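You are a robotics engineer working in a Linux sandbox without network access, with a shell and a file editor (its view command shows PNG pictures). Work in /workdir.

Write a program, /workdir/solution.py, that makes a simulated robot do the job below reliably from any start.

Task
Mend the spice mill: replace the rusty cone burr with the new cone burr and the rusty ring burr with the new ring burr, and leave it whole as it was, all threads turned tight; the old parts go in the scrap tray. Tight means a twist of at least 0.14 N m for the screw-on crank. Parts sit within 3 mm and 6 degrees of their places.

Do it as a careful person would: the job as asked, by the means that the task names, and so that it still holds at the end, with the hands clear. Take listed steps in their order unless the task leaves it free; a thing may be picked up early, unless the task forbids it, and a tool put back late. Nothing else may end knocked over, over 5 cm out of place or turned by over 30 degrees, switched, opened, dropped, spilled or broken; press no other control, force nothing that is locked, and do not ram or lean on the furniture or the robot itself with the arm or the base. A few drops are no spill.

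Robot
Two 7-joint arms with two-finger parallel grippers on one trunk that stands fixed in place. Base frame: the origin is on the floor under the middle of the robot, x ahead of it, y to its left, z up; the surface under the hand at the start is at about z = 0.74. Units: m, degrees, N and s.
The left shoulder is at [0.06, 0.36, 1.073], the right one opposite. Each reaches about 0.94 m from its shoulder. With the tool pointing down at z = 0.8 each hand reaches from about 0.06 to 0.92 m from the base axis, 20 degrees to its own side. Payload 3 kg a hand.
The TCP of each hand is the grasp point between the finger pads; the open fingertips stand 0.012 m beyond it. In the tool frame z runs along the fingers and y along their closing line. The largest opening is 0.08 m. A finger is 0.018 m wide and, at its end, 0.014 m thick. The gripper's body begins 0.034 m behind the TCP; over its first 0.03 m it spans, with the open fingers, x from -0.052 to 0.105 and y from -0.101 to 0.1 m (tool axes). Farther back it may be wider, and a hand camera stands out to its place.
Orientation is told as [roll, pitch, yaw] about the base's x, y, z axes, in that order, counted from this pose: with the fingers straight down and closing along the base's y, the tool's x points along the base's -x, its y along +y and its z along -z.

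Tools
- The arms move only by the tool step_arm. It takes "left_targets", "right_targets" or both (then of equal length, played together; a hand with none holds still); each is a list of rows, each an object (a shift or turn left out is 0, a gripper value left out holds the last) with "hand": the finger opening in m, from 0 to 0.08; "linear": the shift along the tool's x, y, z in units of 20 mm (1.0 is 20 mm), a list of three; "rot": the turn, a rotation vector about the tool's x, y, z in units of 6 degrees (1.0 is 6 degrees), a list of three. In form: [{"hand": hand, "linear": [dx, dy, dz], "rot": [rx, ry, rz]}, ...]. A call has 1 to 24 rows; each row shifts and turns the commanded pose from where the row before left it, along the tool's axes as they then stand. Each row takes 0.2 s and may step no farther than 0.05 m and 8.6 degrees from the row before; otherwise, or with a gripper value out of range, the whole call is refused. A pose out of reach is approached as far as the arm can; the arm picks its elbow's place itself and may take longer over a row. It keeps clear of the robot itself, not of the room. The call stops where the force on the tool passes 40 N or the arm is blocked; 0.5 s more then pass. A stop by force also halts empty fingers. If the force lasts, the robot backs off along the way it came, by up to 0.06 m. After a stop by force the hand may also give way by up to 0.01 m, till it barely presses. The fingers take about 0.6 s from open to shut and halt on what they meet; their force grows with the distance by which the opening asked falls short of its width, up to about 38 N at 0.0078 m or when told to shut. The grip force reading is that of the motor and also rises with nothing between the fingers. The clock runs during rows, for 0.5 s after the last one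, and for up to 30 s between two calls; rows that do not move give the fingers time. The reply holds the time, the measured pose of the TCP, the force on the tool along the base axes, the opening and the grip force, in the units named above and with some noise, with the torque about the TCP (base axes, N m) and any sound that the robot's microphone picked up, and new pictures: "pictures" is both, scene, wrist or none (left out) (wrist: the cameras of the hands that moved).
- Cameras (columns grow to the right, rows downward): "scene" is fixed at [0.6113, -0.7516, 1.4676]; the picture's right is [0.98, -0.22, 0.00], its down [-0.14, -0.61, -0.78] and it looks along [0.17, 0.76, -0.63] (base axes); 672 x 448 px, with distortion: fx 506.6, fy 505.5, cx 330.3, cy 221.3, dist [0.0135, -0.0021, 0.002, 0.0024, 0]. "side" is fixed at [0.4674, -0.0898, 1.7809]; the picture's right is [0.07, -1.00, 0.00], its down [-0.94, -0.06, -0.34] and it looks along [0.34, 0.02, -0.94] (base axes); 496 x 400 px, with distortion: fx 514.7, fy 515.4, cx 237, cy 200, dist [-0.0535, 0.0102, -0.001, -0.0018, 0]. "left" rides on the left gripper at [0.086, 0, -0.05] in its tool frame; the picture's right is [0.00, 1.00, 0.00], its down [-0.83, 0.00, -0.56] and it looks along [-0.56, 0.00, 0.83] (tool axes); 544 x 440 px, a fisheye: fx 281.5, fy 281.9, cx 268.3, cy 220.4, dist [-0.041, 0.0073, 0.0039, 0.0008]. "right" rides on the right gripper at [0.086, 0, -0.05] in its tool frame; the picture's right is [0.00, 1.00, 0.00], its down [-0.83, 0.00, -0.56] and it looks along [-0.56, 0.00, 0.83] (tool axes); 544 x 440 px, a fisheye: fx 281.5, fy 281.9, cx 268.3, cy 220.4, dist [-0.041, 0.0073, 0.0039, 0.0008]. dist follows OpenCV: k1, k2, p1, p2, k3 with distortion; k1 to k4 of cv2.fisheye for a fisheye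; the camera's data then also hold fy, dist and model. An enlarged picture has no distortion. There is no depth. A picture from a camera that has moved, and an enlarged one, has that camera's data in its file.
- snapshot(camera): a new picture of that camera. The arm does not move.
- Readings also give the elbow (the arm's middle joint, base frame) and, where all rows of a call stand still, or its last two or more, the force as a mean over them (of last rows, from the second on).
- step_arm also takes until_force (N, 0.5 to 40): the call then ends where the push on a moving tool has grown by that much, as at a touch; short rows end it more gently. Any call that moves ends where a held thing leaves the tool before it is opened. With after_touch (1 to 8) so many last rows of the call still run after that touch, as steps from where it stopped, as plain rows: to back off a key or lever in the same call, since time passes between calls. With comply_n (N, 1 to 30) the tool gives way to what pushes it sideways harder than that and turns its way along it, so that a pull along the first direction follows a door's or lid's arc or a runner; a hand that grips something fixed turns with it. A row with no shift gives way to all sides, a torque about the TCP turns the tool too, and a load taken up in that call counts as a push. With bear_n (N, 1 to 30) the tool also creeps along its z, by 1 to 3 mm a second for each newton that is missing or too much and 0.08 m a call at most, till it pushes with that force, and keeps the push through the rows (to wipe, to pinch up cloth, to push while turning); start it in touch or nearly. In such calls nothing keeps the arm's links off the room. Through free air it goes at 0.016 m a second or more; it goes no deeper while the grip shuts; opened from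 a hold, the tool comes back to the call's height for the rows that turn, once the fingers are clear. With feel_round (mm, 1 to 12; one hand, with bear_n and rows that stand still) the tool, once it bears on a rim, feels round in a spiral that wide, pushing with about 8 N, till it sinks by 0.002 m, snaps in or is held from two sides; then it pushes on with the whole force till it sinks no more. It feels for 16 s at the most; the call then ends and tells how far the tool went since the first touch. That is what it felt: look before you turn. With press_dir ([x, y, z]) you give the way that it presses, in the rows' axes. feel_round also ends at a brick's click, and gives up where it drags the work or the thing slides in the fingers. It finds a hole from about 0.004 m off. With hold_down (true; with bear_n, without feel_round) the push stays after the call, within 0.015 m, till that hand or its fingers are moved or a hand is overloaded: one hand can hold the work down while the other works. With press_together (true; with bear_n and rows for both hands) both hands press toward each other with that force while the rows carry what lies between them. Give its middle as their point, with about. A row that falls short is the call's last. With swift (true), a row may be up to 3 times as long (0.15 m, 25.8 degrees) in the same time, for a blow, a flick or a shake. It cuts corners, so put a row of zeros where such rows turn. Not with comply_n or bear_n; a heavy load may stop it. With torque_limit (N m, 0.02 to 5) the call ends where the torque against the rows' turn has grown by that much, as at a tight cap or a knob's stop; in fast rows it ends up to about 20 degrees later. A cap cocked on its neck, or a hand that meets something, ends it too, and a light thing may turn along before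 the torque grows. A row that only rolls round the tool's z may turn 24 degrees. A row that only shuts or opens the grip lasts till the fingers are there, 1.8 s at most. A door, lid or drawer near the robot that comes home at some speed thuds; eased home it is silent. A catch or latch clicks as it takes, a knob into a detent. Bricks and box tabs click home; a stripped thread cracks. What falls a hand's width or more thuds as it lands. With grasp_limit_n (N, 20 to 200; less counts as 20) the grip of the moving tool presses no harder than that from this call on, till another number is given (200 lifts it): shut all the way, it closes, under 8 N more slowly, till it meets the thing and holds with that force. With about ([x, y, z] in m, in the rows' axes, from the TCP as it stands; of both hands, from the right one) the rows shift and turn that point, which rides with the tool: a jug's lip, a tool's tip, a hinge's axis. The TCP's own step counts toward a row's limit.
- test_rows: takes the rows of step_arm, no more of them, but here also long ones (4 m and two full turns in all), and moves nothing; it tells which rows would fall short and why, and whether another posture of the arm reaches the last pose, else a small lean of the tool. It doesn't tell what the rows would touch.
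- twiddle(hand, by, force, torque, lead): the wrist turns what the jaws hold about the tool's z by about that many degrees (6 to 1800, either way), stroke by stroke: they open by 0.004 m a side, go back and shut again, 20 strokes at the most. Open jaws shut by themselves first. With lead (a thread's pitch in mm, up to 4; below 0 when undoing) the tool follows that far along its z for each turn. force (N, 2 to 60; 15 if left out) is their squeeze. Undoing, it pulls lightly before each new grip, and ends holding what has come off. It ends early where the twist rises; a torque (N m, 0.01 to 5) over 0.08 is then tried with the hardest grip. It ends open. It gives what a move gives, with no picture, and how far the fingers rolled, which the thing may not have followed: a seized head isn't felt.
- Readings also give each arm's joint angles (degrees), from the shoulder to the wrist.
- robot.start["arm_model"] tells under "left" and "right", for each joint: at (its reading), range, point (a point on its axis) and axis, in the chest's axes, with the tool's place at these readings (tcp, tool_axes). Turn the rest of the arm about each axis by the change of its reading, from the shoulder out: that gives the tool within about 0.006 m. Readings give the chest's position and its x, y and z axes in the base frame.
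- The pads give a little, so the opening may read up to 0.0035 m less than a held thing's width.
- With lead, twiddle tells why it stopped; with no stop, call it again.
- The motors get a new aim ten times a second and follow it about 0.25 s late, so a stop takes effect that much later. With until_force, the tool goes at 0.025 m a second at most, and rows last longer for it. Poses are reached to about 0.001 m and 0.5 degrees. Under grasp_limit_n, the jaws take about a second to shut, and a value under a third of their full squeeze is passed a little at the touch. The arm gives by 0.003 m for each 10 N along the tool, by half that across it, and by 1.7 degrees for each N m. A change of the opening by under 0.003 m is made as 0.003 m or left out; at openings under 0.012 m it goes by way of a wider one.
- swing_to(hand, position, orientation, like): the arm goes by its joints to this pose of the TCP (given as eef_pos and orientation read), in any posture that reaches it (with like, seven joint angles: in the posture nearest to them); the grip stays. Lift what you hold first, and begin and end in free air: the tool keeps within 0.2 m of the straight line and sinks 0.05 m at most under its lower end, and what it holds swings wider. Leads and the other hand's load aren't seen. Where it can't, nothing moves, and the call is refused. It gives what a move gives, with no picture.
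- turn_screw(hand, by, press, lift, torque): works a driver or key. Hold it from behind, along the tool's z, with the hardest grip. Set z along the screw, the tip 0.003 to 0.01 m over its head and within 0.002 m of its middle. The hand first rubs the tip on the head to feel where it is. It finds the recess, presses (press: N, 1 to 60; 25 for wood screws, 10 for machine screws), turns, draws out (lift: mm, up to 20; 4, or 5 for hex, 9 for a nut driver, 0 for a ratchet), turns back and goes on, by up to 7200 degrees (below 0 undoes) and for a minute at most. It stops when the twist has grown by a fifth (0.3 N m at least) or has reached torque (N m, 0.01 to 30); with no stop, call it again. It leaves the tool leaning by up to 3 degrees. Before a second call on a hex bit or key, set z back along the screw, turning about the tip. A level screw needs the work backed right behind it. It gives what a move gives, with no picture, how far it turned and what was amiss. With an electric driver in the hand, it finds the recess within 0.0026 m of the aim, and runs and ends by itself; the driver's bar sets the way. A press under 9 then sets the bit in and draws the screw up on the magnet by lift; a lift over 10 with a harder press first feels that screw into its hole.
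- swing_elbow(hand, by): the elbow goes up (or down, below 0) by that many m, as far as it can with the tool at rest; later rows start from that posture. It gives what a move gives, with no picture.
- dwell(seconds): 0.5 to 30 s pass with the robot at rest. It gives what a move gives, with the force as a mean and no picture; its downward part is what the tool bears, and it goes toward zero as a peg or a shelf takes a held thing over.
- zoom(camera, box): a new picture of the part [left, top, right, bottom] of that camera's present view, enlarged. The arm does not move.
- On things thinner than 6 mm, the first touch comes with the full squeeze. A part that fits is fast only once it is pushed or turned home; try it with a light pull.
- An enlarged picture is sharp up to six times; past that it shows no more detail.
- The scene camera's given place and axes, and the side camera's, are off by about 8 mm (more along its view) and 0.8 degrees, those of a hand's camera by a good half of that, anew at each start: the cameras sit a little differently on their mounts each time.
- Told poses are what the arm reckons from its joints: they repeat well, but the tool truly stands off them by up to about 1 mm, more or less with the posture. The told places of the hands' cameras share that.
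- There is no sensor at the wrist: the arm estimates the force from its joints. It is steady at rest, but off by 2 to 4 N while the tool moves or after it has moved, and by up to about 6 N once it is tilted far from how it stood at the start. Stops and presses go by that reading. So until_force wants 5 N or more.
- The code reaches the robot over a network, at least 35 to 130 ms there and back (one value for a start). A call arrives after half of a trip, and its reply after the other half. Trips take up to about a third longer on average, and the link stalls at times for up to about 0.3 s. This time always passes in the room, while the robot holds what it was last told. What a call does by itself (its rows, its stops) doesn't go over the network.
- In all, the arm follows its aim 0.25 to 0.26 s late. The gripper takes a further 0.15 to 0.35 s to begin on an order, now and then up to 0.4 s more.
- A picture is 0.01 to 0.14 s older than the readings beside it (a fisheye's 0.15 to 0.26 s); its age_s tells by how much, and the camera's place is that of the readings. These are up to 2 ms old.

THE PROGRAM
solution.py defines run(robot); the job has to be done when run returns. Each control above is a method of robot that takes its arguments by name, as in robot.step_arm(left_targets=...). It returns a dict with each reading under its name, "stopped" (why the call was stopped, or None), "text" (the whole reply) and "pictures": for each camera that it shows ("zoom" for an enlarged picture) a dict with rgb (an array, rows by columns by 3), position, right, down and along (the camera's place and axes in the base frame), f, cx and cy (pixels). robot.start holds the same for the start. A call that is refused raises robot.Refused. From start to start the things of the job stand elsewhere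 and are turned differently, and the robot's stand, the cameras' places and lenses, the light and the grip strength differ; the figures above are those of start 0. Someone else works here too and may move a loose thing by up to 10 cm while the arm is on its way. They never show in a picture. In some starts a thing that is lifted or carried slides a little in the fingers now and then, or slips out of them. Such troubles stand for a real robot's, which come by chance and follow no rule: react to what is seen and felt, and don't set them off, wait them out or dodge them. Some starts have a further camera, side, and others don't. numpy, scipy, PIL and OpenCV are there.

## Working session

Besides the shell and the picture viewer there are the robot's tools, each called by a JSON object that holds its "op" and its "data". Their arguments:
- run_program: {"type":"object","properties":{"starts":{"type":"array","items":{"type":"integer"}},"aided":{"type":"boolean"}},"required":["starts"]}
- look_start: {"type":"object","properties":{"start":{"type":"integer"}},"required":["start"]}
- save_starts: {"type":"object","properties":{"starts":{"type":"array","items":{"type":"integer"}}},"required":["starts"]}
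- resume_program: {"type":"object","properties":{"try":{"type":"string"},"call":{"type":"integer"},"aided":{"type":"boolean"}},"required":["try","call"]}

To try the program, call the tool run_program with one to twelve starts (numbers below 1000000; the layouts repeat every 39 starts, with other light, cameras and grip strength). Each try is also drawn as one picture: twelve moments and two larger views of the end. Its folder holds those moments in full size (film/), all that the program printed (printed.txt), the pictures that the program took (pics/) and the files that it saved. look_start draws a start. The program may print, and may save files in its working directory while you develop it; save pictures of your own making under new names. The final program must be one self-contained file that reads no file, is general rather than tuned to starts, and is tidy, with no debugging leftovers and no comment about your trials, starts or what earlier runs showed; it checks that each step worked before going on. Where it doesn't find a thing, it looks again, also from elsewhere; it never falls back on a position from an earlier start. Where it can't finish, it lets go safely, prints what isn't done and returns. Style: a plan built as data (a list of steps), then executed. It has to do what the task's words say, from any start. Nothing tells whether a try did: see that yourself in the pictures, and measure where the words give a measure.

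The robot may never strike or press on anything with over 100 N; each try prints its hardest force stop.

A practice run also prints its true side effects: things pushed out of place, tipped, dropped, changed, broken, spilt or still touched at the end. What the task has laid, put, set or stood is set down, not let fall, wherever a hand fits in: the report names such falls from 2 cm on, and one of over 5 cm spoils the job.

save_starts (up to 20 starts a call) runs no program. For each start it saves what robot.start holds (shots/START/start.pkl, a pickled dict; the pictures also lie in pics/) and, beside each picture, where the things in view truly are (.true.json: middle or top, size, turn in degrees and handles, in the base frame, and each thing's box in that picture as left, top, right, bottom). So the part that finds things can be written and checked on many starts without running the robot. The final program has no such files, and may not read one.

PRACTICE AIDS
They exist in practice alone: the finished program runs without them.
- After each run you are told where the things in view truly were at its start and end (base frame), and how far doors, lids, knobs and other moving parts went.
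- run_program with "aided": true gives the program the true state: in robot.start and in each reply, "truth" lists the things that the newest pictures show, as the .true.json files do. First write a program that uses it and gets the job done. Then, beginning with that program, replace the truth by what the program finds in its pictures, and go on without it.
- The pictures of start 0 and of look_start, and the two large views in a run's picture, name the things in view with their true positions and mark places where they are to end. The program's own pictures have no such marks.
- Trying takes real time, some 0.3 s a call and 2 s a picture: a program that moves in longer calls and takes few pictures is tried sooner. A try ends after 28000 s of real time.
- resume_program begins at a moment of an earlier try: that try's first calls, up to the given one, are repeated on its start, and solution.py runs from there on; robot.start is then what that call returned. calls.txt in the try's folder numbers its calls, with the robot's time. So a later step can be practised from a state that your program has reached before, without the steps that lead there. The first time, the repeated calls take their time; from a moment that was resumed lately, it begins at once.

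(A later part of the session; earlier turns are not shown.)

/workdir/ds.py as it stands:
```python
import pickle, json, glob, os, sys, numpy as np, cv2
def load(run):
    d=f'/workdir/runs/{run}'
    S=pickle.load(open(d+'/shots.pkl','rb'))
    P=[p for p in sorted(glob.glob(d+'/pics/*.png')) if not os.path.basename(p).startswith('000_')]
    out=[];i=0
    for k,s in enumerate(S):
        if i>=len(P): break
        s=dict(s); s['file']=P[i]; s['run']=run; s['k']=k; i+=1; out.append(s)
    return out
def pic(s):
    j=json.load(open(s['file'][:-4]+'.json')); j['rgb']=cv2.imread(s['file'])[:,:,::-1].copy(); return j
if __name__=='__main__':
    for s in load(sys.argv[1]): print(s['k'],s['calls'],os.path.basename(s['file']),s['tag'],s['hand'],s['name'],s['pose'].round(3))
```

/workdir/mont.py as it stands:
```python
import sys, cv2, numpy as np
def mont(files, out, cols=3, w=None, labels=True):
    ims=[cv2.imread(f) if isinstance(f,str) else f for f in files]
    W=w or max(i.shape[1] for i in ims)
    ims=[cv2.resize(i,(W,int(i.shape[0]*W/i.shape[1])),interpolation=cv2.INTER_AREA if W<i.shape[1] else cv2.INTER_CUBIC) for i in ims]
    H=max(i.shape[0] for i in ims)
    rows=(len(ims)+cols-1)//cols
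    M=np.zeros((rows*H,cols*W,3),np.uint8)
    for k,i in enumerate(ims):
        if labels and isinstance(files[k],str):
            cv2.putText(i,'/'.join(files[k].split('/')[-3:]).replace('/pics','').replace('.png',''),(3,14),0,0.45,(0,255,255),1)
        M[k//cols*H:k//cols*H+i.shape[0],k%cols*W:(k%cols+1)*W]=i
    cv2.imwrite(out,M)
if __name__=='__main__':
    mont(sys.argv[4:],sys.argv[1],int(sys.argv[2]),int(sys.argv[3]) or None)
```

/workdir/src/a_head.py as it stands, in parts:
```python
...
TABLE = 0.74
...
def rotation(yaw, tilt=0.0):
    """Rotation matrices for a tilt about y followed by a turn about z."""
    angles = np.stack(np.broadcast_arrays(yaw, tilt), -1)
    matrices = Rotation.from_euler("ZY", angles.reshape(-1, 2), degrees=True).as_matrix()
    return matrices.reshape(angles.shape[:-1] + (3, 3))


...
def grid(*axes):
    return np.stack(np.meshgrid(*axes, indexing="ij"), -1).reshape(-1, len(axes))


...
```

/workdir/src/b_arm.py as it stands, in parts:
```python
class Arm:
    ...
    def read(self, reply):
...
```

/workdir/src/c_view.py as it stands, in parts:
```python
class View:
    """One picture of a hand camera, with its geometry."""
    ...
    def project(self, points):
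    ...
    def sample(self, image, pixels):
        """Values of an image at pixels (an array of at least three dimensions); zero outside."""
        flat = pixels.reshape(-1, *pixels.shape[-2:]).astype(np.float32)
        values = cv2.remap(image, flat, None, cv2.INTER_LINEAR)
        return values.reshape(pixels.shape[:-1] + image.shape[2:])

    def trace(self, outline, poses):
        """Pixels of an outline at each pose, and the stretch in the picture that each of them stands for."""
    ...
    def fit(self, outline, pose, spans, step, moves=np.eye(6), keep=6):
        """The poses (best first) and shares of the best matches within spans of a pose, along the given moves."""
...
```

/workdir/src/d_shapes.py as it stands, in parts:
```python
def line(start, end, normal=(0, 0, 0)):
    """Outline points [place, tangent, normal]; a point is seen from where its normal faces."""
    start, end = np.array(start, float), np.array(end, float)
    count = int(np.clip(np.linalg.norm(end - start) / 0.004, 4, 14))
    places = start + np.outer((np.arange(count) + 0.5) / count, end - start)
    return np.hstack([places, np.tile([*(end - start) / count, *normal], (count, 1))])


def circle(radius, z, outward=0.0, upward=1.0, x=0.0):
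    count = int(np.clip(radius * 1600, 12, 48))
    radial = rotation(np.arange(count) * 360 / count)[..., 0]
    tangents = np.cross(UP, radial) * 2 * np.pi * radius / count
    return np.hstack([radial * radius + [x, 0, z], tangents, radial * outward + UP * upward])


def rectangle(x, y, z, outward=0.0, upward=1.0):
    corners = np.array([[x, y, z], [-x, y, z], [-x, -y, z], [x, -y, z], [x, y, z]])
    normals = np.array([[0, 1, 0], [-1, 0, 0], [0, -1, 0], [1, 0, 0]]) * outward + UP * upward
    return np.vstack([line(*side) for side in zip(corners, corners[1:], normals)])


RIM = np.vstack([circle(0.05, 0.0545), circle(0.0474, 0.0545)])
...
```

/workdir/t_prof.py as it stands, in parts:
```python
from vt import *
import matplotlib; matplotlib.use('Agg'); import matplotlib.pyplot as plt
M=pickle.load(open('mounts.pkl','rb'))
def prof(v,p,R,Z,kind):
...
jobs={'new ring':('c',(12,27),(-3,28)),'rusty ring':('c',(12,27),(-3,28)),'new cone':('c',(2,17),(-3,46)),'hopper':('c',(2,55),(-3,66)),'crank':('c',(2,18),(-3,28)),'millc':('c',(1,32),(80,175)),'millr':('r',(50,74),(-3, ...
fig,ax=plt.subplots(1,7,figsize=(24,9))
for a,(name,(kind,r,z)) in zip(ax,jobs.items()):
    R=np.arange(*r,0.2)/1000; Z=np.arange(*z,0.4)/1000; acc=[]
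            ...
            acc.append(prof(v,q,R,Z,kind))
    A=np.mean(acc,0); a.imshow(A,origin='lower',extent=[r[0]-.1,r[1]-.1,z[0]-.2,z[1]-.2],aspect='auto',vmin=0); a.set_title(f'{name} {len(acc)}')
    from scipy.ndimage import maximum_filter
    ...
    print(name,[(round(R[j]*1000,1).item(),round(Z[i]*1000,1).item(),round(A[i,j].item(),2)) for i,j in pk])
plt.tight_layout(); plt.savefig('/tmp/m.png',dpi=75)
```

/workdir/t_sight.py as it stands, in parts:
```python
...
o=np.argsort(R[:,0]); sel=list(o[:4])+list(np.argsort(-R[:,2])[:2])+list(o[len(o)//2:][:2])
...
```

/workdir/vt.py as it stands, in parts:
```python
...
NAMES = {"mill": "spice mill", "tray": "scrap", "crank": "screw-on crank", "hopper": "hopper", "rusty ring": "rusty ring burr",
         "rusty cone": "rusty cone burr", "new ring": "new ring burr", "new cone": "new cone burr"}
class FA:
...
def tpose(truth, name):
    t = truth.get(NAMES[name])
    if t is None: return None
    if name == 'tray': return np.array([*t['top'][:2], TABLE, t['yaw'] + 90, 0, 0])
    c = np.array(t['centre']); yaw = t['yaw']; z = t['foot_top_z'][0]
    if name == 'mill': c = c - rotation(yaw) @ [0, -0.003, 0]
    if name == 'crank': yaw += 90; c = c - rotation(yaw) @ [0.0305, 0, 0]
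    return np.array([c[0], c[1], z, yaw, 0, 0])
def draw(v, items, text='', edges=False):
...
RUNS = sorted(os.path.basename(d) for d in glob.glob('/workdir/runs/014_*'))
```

View /tmp/m.png

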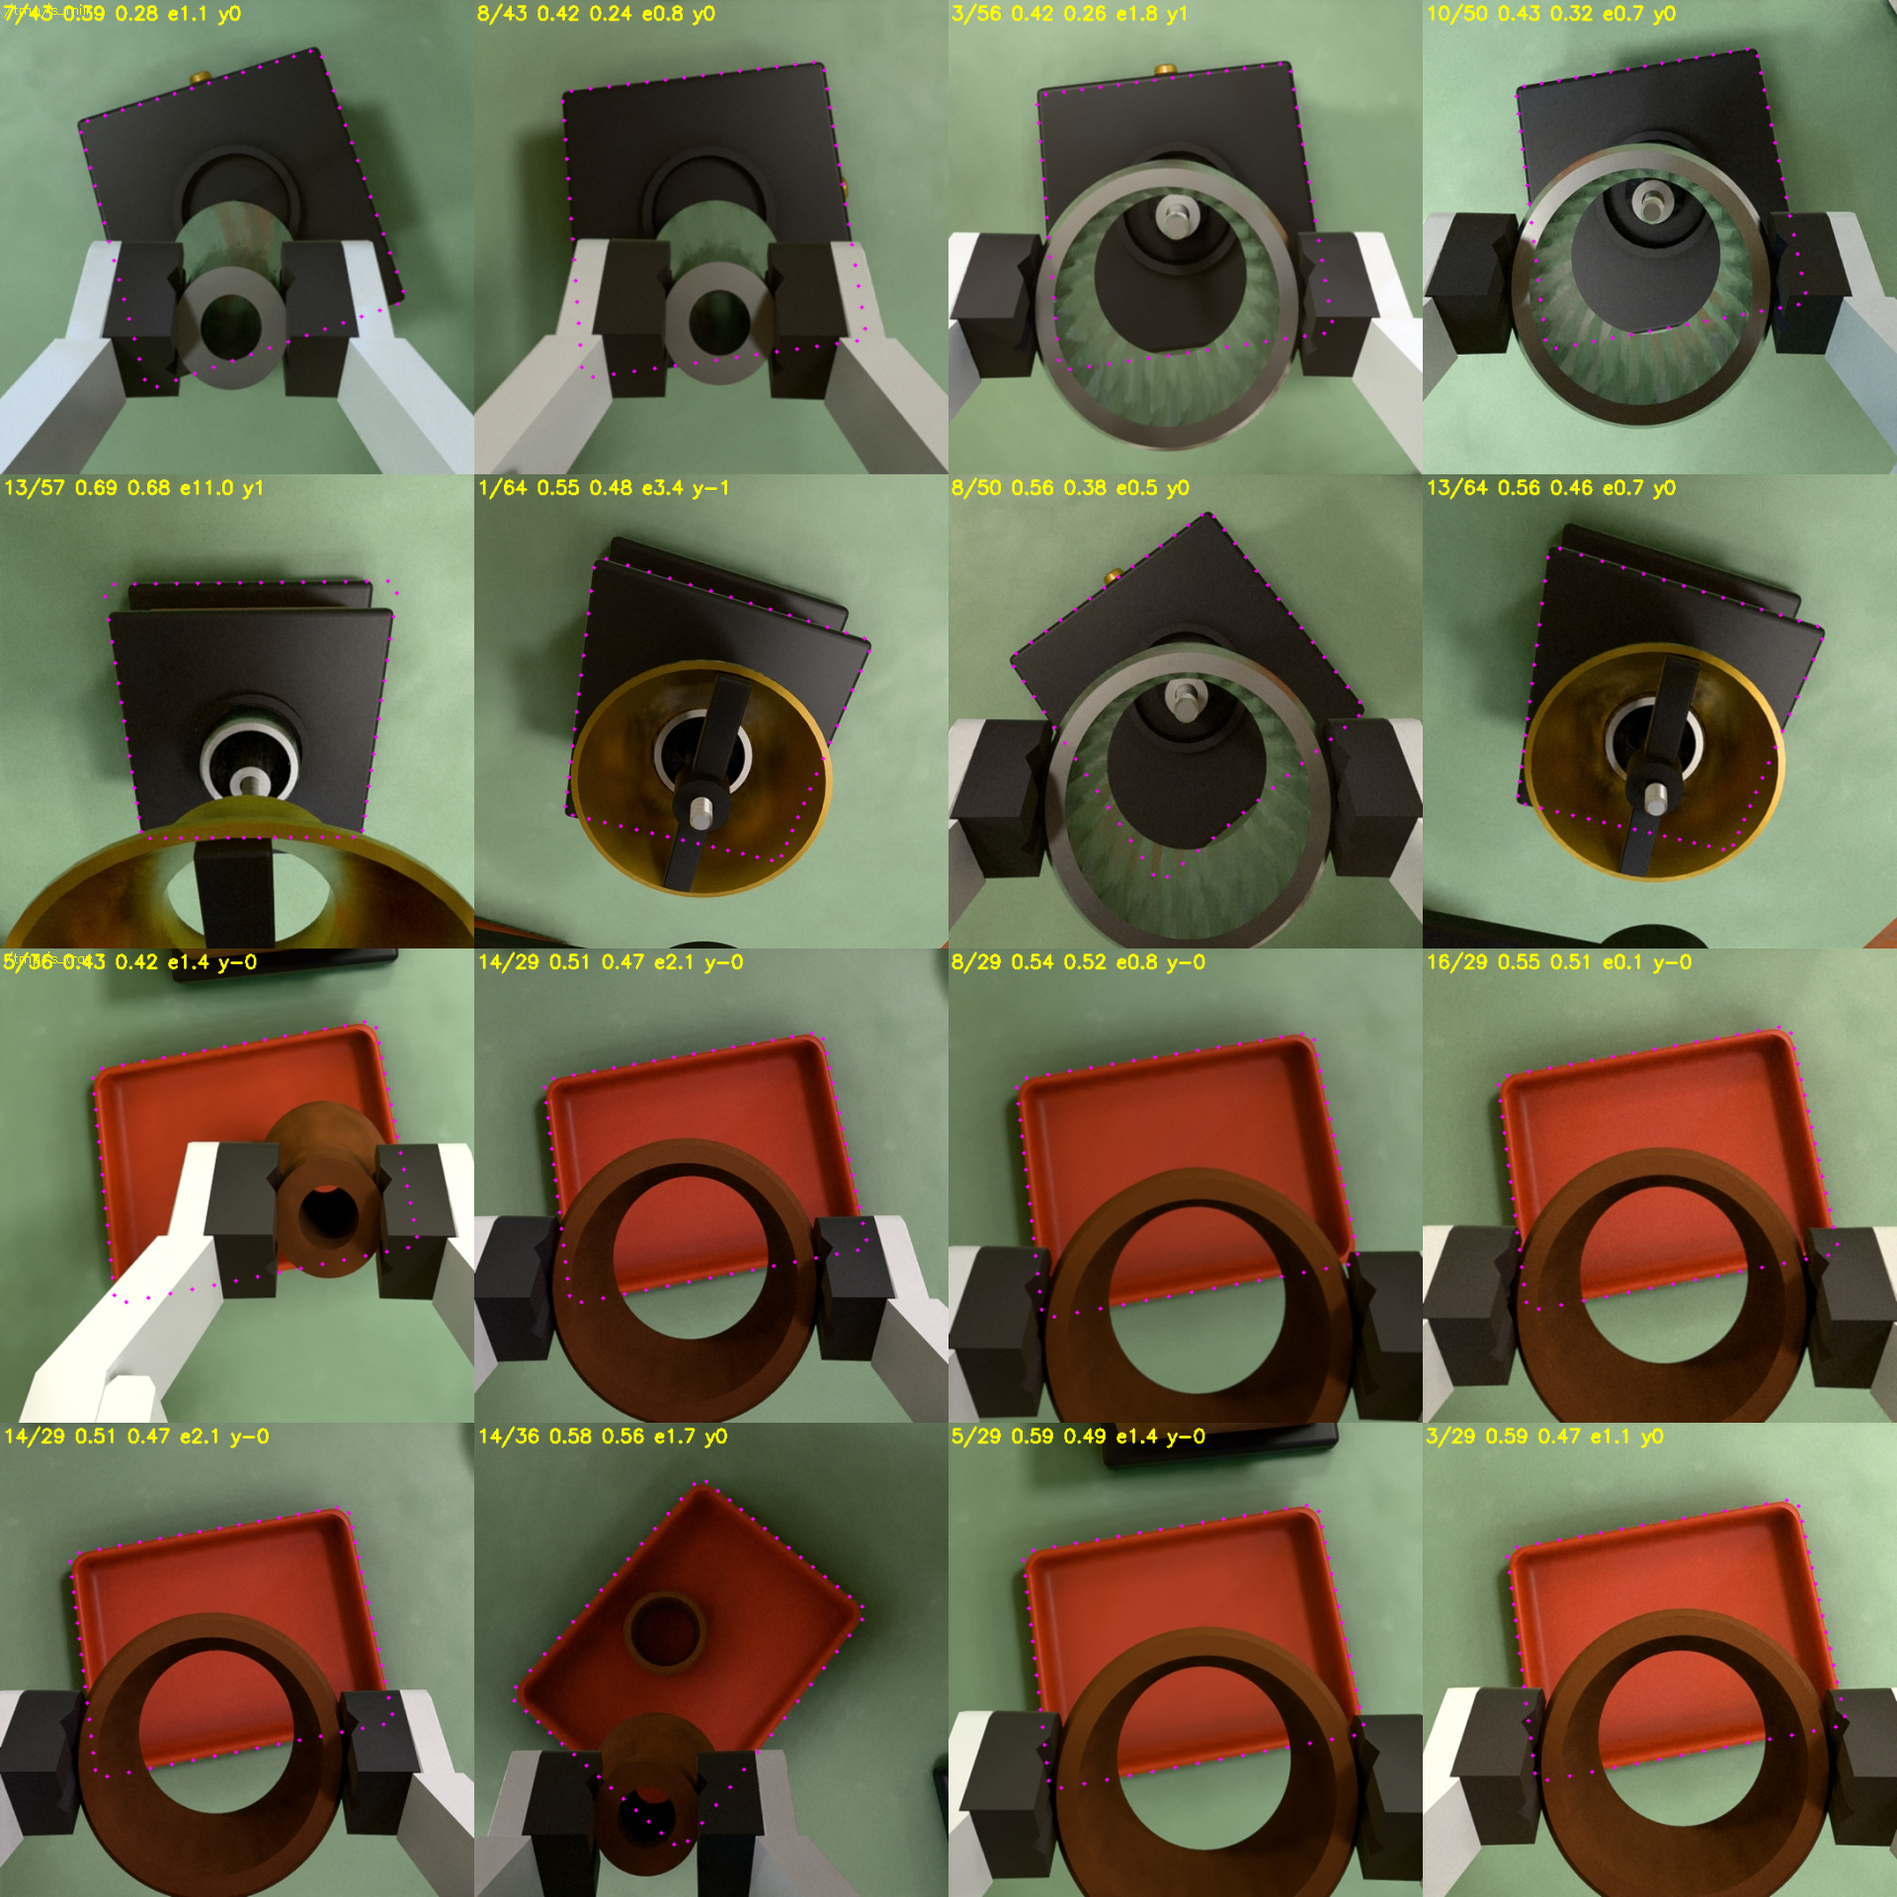

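```bash
cd /workdir; python3 - <<'E'
s=open('t_prof.py').read()
s=s.replace("import matplotlib; matplotlib.use('Agg'); import matplotlib.pyplot as plt\n","")
s=s.replace("fig,ax=plt.subplots(1,7,figsize=(24,9))\nfor a,(name,(kind,r,z)) in zip(ax,jobs.items()):","ims=[]\nfor name,(kind,r,z) in jobs.items():")
s=s.replace("a.imshow(A,origin='lower',extent=[r[0]-.1,r[1]-.1,z[0]-.2,z[1]-.2],aspect='auto',vmin=0); a.set_title(f'{name} {len(acc)}')","im=cv2.resize(cv2.applyColorMap(np.uint8(np.clip(A[::-1]/A.max(),0,1)*255),cv2.COLORMAP_INFERNO),(230,480)); cv2.putText(im,f'{name} {r}{z}',(2,12),0,0.4,(255,255,255)); ims.append(im)")
s=s.replace("plt.tight_layout(); plt.savefig('/tmp/m.png',dpi=75)","cv2.imwrite('/tmp/p.png',np.hstack(ims))")
open('t_prof.py','w').write(s)
E
python3 t_prof.py
```

```text
new ring [(18.8, 23.8, 0.8), (21.8, 24.2, 0.72), (23.0, 23.0, 0.66), (15.8, 0.2, 0.58), (22.0, 12.2, 0.3), (22.0, -2.6, 0.19)]
rusty ring [(18.8, 23.4, 0.87), (23.2, 21.8, 0.78), (22.0, 23.0, 0.45), (15.8, -0.6, 0.44), (24.8, 12.2, 0.42), (25.2, 1.0, 0.37), (23.4, 6.2, 0.32), (23.4, -3.0, 0.25), (12.6, 14.6, 0.23)]
new cone [(8.6, 41.8, 0.84), (4.6, 42.2, 0.69), (14.6, 0.2, 0.35), (4.4, 3.0, 0.19), (3.4, 21.0, 0.17), (3.6, 24.2, 0.17), (2.8, 26.2, 0.16), (8.0, 21.8, 0.13), (6.4, 18.2, 0.12)]Traceback (most recent call last):
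  File "/workdir/t_prof.py", line 29, in <module>
    acc.append(prof(v,q,R,Z,kind))
               ~~~~^^^^^^^^^^^^^^
  File "/workdir/t_prof.py", line 11, in prof
    s=v.sample(f,px); x,y=d[...,0],d[...,1]
  File "<string>", line 47, in sample
cv2.error: OpenCV(4.12.0) /io/opencv/modules/imgproc/src/imgwarp.cpp:1713: error: (-215:Assertion failed) dst.cols < SHRT_MAX && dst.rows < SHRT_MAX && src.cols < SHRT_MAX && src.rows < SHRT_MAX in function 'remap'
```

```bash
cd /workdir; sed -i "s/s=v.sample(f,px);/s=np.array([v.sample(f,q) for q in px]);/; s/^jobs={'new ring.*'hopper'/jobs={'hopper'/" t_prof.py; python3 t_prof.py
```

```text
hopper [(49.8, 54.2, 0.87), (47.2, 54.6, 0.8), (11.0, 62.2, 0.69), (4.6, 62.2, 0.54), (23.0, 15.8, 0.37), (23.6, 3.4, 0.27), (18.6, 18.2, 0.24), (47.0, 43.8, 0.24), (48.4, 43.0, 0.22)]
crank [(3.8, 22.2, 0.77), (13.4, 22.2, 0.64), (14.0, 1.0, 0.3), (8.6, 27.4, 0.22), (9.4, 15.8, 0.22), (14.2, 10.6, 0.18), (17.6, 7.8, 0.14), (4.2, 9.8, 0.12)]
millc [(8.6, 130.0, 0.6), (25.0, 93.6, 0.55), (14.6, 88.4, 0.48), (23.2, 109.6, 0.44), (4.6, 130.0, 0.44), (4.0, 167.6, 0.41), (18.8, 111.6, 0.39), (29.2, 92.4, 0.37), (23.4, 102.0, 0.37)]
millr [(62.0, 85.0, 0.29), (70.8, 62.2, 0.15), (69.6, 45.8, 0.14), (68.2, 11.0, 0.14), (68.2, 69.8, 0.13), (70.2, 55.8, 0.13), (59.4, 64.2, 0.11), (56.6, 21.8, 0.11), (57.4, 28.6, 0.1)]
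```

```bash
cd /workdir; P=runs/014_start5/pics; python3 - <<'E'
from vt import *
S=ds.load('014_start5')+ds.load('014_start8')
a=[s for s in S if s['name']=='crank' and s['tag']=='sight']
def crop(s,r=0.06):
    v=View(FA(),ds.pic(s)); p=tpose(s['truth'],'crank'); c=v.project(p[:3]+rotation(p[3])@[0.03,0,0.02]); R=int(r*v.focal[0]/np.linalg.norm(p[:3]-v.told_place))
    im=cv2.getRectSubPix(v.rgb[:,:,::-1].copy(),(2*R,2*R),tuple(c)); return np.uint8(255*(im/255)**0.55)
h=[s for s in S if s['name']=='crank' and s['tag']=='hand']
mont([crop(a[i]) for i in (0,3,4,9)]+[crop(h[i],0.07) for i in (0,1,3,4)],'/tmp/m.png',4,400)
im=np.vstack([cv2.imread('/tmp/m.png'),cv2.resize(cv2.imread('/tmp/p.png'),(1600,480))]); cv2.imwrite('/tmp/m.png',im)
E
```

```text
(no output)
```

View /tmp/m.png

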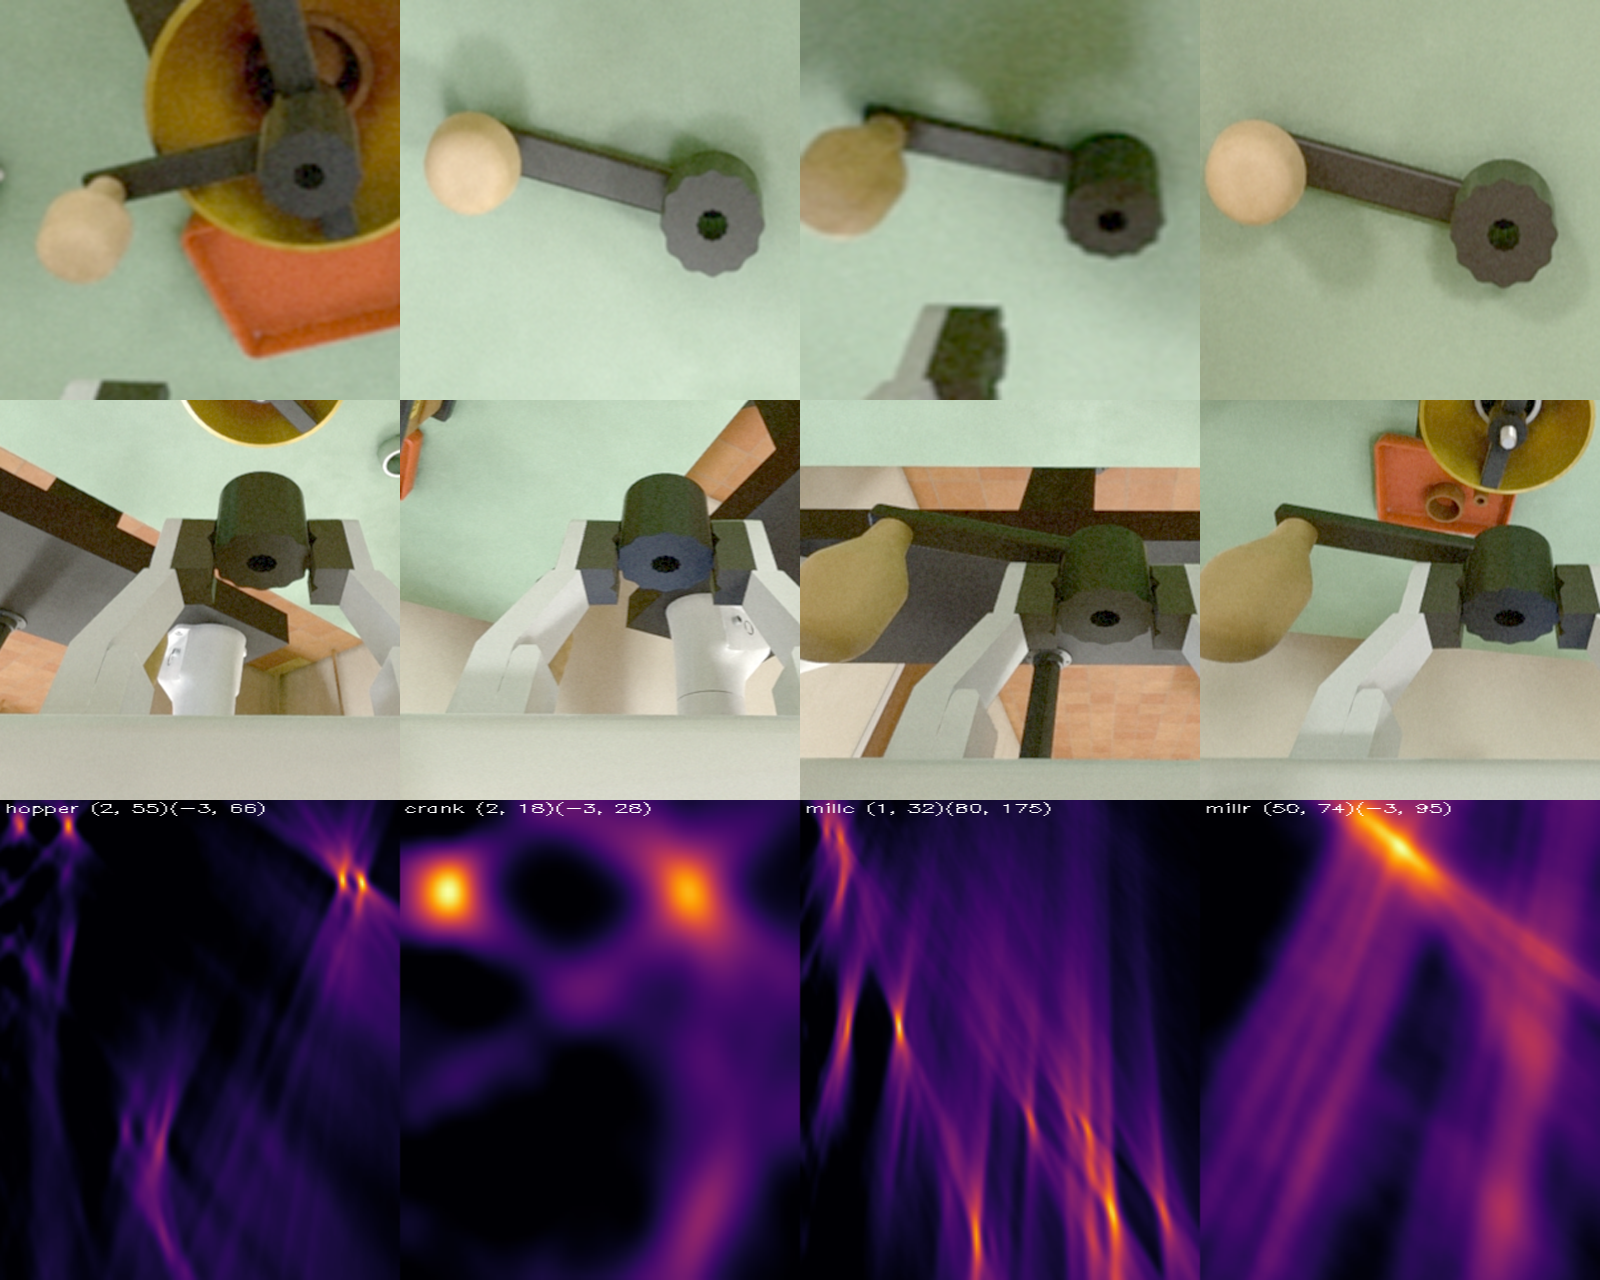

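```bash
cd /workdir; cat > t_scan.py <<'E'
from vt import *
M=pickle.load(open('mounts.pkl','rb'))
def views(name,tags=('sight',),ref=None,cond=lambda s,p:True):
    out=[]
    for run in RUNS[::2]:
        for s in ds.load(run):
            if s['tag'] in tags and s['name']==name:
                p=tpose(s['truth'],name)
                if p is None or not cond(s,p): continue
                v=View(FA(M[run,s['hand']]),ds.pic(s))
                P,sh=v.fit(ref,p,[0.003,0.003,0,0,0,0],0.001,keep=2)
                v.f=cv2.GaussianBlur(v.edges,(0,0),1.0)*np.sqrt(2*np.pi)
                out.append((v,P[0],s))
    return out
def sc(V,O):
    r=[]
    for v,p,_ in V:
        px,st=v.trace(O,p[None]); f=v.sample(v.f,px); x,y=st[...,0],st[...,1]; L=np.hypot(x,y)+1e-9
        r.append((((y*y-x*x)*f[...,0]-2*x*y*f[...,1])/L).sum()/L.sum())
    return np.mean(r)
def scan(label,V,fn,*axes):
    G=grid(*axes); S=np.array([sc(V,fn(*g/1000)) for g in G]); out=[]
    st=np.array([a[1]-a[0] for a in axes])
    for _ in range(3):
        i=S.argmax(); out.append((G[i].round(1).tolist(),round(S[i].item(),2))); S[(np.abs(G-G[i])<=3.1*st).all(1)]=-1
    print(label,out)
A=np.arange
V=views('crank',ref=np.vstack([circle(0.0134,0.022),circle(0.0038,0.022)]))
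scan('arm',V,lambda y,z:np.vstack([line([0.018,s*y,z],[0.05,s*y,z]) for s in(-1,1)]),A(4,8,0.3),A(-1,8,0.7))
scan('knob',V,lambda r,z,x:circle(r,z,x=x),A(9.5,13,0.5),A(22,36,1.5),A(62,68,1))
V=views('hopper',ref=RIM)
scan('bridge',V,lambda y,z:np.vstack([line([0.014*x,s*y,z],[0.044*x,s*y,z]) for s in(-1,1) for x in(-1,1)]),A(4,8,0.25),A(46,60,0.7))
V=[(v,np.r_[p[:2],TABLE,s['truth']['spice mill']['yaw'],0,0],s) for v,p,s in V if p[2]>0.8 and 'spice mill' in s['truth']]
scan('near',V,lambda h,z:rectangle(h,h,z,1,0),A(58,72,0.5),A(-2,90,2))
scan('far',V,lambda h,z:rectangle(h,h,z,-1,0),A(58,66,0.3),A(80,92,1))
E
python3 t_scan.py
```

```text
arm [([6.7, 2.5], 0.69), ([5.2, 5.3], 0.48), ([7.9, 2.5], 0.46)]
knob [([10.0, 35.5, 63.0], 0.49), ([11.5, 22.0, 63.0], 0.37), ([12.0, 32.5, 65.0], 0.25)]
bridge [([6.0, 56.5], 0.62), ([6.0, 53.7], 0.6), ([5.8, 59.3], 0.59)]
near [([61.0, 78.0], 0.66), ([62.0, 86.0], 0.64), ([60.0, 70.0], 0.63)]
far [([62.2, 84.0], 0.28), ([61.0, 88.0], 0.28), ([63.4, 81.0], 0.26)]
```

```bash
cd /workdir; python3 - <<'E'
s=open('src/d_shapes.py').read()
s=s[:s.index('RIM =')]+'''RIM = np.vstack([circle(0.0499, 0.0544), circle(0.0473, 0.0545)])
COLLAR = np.vstack([circle(0.025, 0.094), circle(0.029, 0.0935), circle(0.004, 0.1672)])
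OUTLINES = {
    "mill": np.vstack([rectangle(0.062, 0.062, 0.0855), rectangle(0.068, 0.068, 0.004, 1, -0.15)]),
    "tray": rectangle(0.08, 0.06, 0.025),
    "ring": np.vstack([circle(0.0188, 0.0238), circle(0.0218, 0.024), circle(0.023, 0.0228), circle(0.0158, 0, -1, 0.3),
                       circle(0.023, 0.001, 1, 0)]),
    "cone": np.vstack([circle(0.0086, 0.042), circle(0.0046, 0.042), circle(0.0146, 0.0002, 1, 0.2)]),
    "hopper": np.vstack([RIM, circle(0.011, 0.062), circle(0.0046, 0.062),
                         *(line([0.012 * x, y, 0.0565], [0.046 * x, y, 0.0565]) for x in (-1, 1) for y in (-0.006, 0.006))]),
    "crank": np.vstack([circle(0.0134, 0.022), circle(0.0038, 0.022), circle(0.014, 0.0005, 1, 0),
                        circle(0.0105, 0.034, x=0.0635),
                        *(line([0.015, y, 0.0025], [0.052, y, 0.0025]) for y in (-0.0067, 0.0067))]),
}
'''
open('src/d_shapes.py','w').write(s)
E
for n in hopper crank "new ring" "rusty ring" "new cone" "rusty cone"; do python3 t_sight.py "$n"; done
cat > t_mill.py <<'E'
from vt import *
M=pickle.load(open('mounts.pkl','rb'))
def up(o,z): o=o.copy(); o[:,2]+=z; return o
ON={'new cone':[],'new ring':[up(OUTLINES['cone'],0.088)],'hopper':[up(OUTLINES['cone'],0.088),up(OUTLINES['ring'],0.088)],'crank':[up(RIM,0.094),circle(0.011,0.156)]}
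R={k:[] for k in ON}
for run in RUNS:
    S=ds.load(run)
    for i,s in enumerate(S):
        if s['tag']=='sight' and s['name']=='mill':
            held=S[i+1]['name']; nx=[q for q in S[i:] if q['tag']=='sight' and q['name']==held][0]
            p=tpose(s['truth'],'mill'); a=FA(M[run,s['hand']]); k=held.split()[-1]
            v=View(a,ds.pic(s)); w=View(a,ds.pic(nx)); q=tpose(nx['truth'],held)
            ref=w.fit(OUTLINES[k],q,[0.004,0.004,0,0 if k in('ring','cone') else 5,0,0],0.001)[0][0]
            rnd=np.vstack([COLLAR,*ON[held]])
            P,sh=v.fit(np.vstack([OUTLINES['mill'],rnd]),p+[0.004,-0.003,0,5,0,0],[0.015,0.015,0,15,0,0],0.002)
            other=[x for x,y in zip(sh,P) if np.linalg.norm(y[:2]-P[0,:2])>0.002]
            P2,sh2=v.fit(rnd,P[0],[0.002,0.002,0,0,0,0],0.001,keep=3)
            T=rotation(s['pose'][3])[:2,:2]
            R[held].append([sh[0],max(other+[0]),*(P[0,:2]-ref[:2])@T*1000,sh2[0],*(P2[0,:2]-ref[:2])@T*1000])
np.set_printoptions(precision=2)
for k,r in R.items(): r=np.array(r); print(k,'mean',r.mean(0),'min',r.min(0),'max',r.max(0))
E
python3 t_mill.py
```

```text
hopper 70 share [0.56 0.61 0.7  0.87] second [0. 0. 0.] err [1.01 1.56 2.27] yaw [0.29 0.62 1.12] t 0.24
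crank 69 share [0.4  0.48 0.61 0.78] second [0.   0.32 0.37] err [0.98 1.89 2.67] yaw [0.37 0.73 1.43] t 0.17
new ring 40 share [0.4  0.7  0.81 0.93] second [0.29 0.31 0.36] err [0.85 1.47 2.  ] yaw [0. 0. 0.] t 0.1
rusty ring 36 share [0.51 0.6  0.73 0.85] second [0.31 0.37 0.39] err [0.86 1.65 2.17] yaw [0. 0. 0.] t 0.1
new cone 33 share [0.51 0.6  0.68 0.82] second [0.23 0.27 0.28] err [1.1  1.84 2.42] yaw [0. 0. 0.] t 0.08
rusty cone 37 share [0.54 0.61 0.74 0.82] second [0.25 0.29 0.37] err [0.86 1.75 2.07] yaw [0. 0. 0.] t 0.08
new cone mean [ 0.5   0.26 -0.27 -0.13  0.4  -0.28 -0.1 ] min [ 0.43  0.   -1.03 -1.21  0.34 -0.99 -1.28] max [0.6  0.35 0.84 0.97 0.46 0.89 1.  ]
new ring mean [ 0.47  0.   -0.14 -0.01  0.46 -0.19 -0.01] min [ 0.41  0.   -1.85 -1.14  0.43 -1.83 -1.  ] max [0.53 0.   1.22 1.09 0.49 1.12 0.95]
hopper mean [0.48 0.   0.2  0.24 0.41 0.21 0.17] min [ 0.44  0.   -0.86 -1.09  0.38 -0.84 -0.85] max [0.52 0.   1.33 1.34 0.43 1.45 1.38]
crank mean [ 0.55  0.   -0.22  0.69  0.61 -0.24  0.73] min [ 0.48  0.   -1.3  -0.32  0.56 -1.38 -0.32] max [0.59 0.   1.26 1.94 0.64 1.18 2.12]
```

```bash
cd /workdir; cat > t_hand.py <<'E'
from vt import *
M=pickle.load(open('mounts.pkl','rb'))
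def up(o,z): o=o.copy(); o[:,2]+=z; return o
HOLD=dict(ring=0.022,cone=0.037,hopper=0.055,crank=0.018)
OUTLINES['hub']=np.vstack([circle(0.0134, 0.022), circle(0.0038, 0.022), circle(0.014, 0.0005, 1, 0)])
np.set_printoptions(precision=2)
worst=[]
for want in ['crank','hopper','new ring','rusty ring','new cone','rusty cone']:
  R=[];ims=[]
  for run in RUNS:
    for s in ds.load(run):
        if s['tag']=='hand' and s['name']==want and NAMES[want] in s['truth'] and not (want=='crank' and 0.9<s['pose'][2]<0.93):
            k=want.split()[-1]; v=View(FA(M[run,s['hand']]),ds.pic(s)); O=up(OUTLINES['hub' if k=='crank' else k],-HOLD[k])
            mv=np.eye(6); mv[:3,:3]=rotation(s['pose'][3]).T
            p=np.r_[s['pose'][:4],0,0]; t0=time.time()
            P,sh=v.fit(O,p,[0.008,0.002,0.008,0,15,8*(k=='hopper')],0.002,mv)
            d=(P[0,:3]-p[:3])@rotation(p[3])*1000; tt=s['truth'][NAMES[want]]
            other=[x for x,y in zip(sh,P) if np.linalg.norm(y[:3]-P[0,:3])>0.002]
            R.append([sh[0],max(other+[0]),*d,P[0,4],P[0,5],tt['tilt'],time.time()-t0])
            ims.append(draw(v,[(O,P[0])],f"{run[9:]}/{s['k']} {sh[0]:.2f} {d.round(1)} t{P[0,4]:.0f}/{tt['tilt']}"))
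  R=np.array(R); print(want,len(R),'\n  mean',R.mean(0),'\n  min ',R.min(0),'\n  max ',R.max(0))
  worst+= [ims[np.argmax(abs(abs(R[:,5])-R[:,7]))],ims[np.argmax(np.linalg.norm(R[:,2:5],axis=1))]]
mont(worst,'/tmp/m.png',4,440)
E
python3 t_hand.py
```

```text
crank 69 
  mean [ 0.69  0.52 -0.11 -0.13  0.85  0.56  0.    1.03  0.12] 
  min  [ 0.57  0.35 -1.84 -1.1  -2.16 -8.89  0.    0.    0.1 ] 
  max  [0.8  0.68 1.35 0.92 4.28 5.54 0.   9.   0.2 ]
hopper 68 
  mean [ 0.52  0.11 -0.08 -0.16  0.07 -0.08  0.34  0.22  1.32] 
  min  [  0.44   0.    -1.63  -1.61  -2.48  -0.63 -10.24   0.     1.08] 
  max  [ 0.6   0.43  1.35  0.72  1.38  0.86 11.78  1.    2.21]
new ring 36 
  mean [ 0.78  0.41  0.41 -0.08  0.46  0.14  0.    0.25  0.23] 
  min  [ 0.57  0.   -1.66 -0.62 -0.35 -0.84  0.    0.    0.18] 
  max  [0.86 0.6  2.46 0.55 1.78 0.84 0.   1.   0.38]
rusty ring 36 
  mean [ 0.76  0.37 -0.34 -0.06  0.01  0.1   0.    0.14  0.22] 
  min  [ 0.64  0.   -2.74 -1.13 -1.86 -0.49  0.    0.    0.18] 
  max  [0.81 0.55 1.55 1.07 1.14 0.99 0.   1.   0.38]
new cone 33 
  mean [ 0.71  0.61  0.36  0.01 -0.03  1.53  0.    0.21  0.13] 
  min  [ 0.64  0.47 -2.9  -0.82 -3.06 -6.4   0.    0.    0.1 ] 
  max  [ 0.76  0.73  2.    0.85  3.84 10.99  0.    1.    0.28]
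rusty cone 34 
  mean [ 0.67  0.59 -0.21 -0.23 -0.23  1.82  0.    0.21  0.13] 
  min  [ 0.58  0.48 -4.   -1.06 -2.78 -0.41  0.    0.    0.1 ] 
  max  [ 0.78  0.72  2.    0.89  5.35 15.94  0.    1.    0.35]
```

View /tmp/m.png

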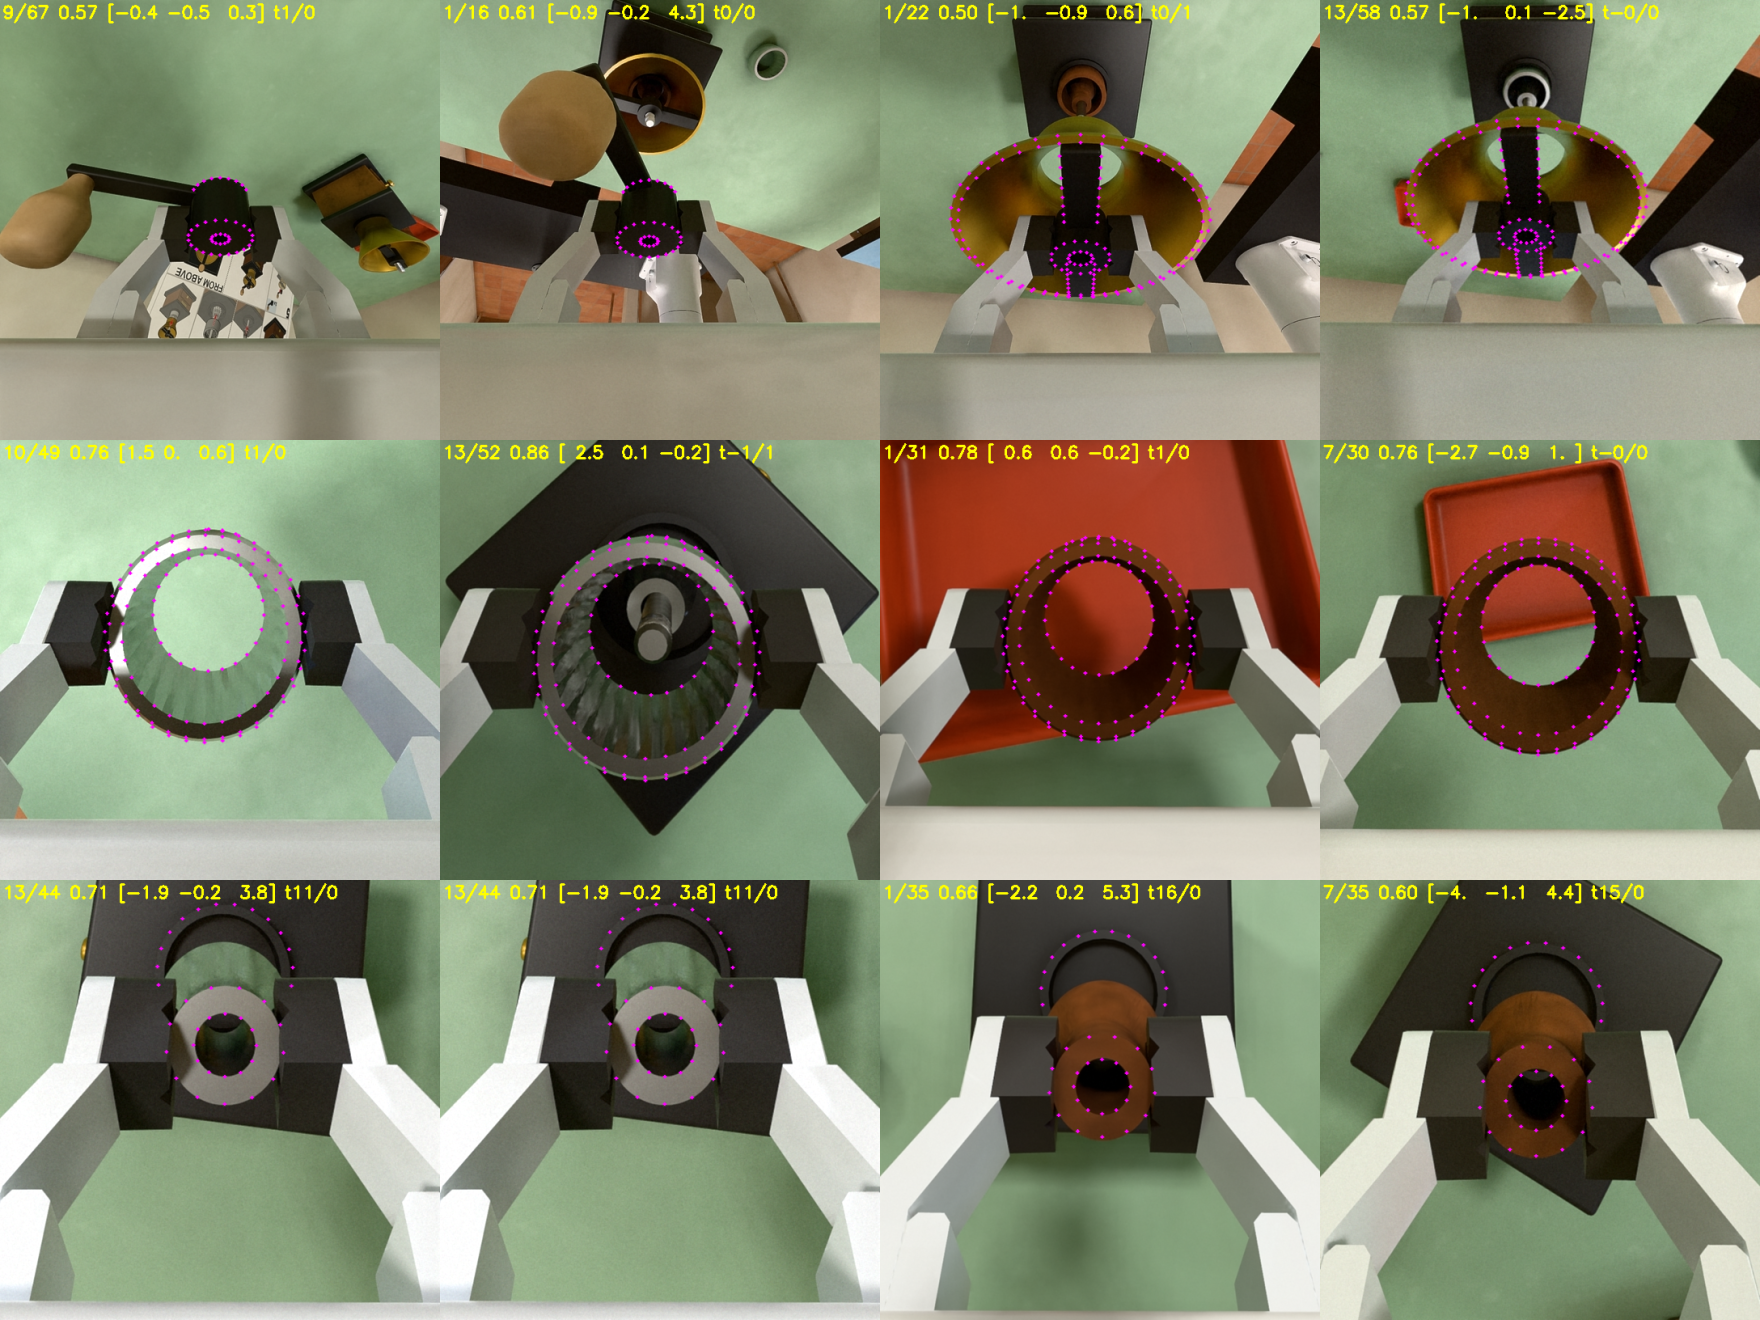

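```bash
cd /workdir; cat > t_cand.py <<'E'
from vt import *
exec(open('src/e_room.py').read())
M=pickle.load(open('mounts.pkl','rb'))
ims=[]
for run in [RUNS[i] for i in (0,2,4,9)]:
    for s in ds.load(run)[:2]:
        v=View(FA(M[run,s['hand']]),ds.pic(s))
        im=v.rgb[:,:,::-1].copy(); e=np.linalg.norm(v.edges,axis=-1)
        im=np.uint8(np.maximum(im*0.6,e[...,None]*255)); ims.append(im[:340])
mont(ims,'/tmp/m.png',3,640)
E
python3 t_cand.py
```

```text
(no output)
```

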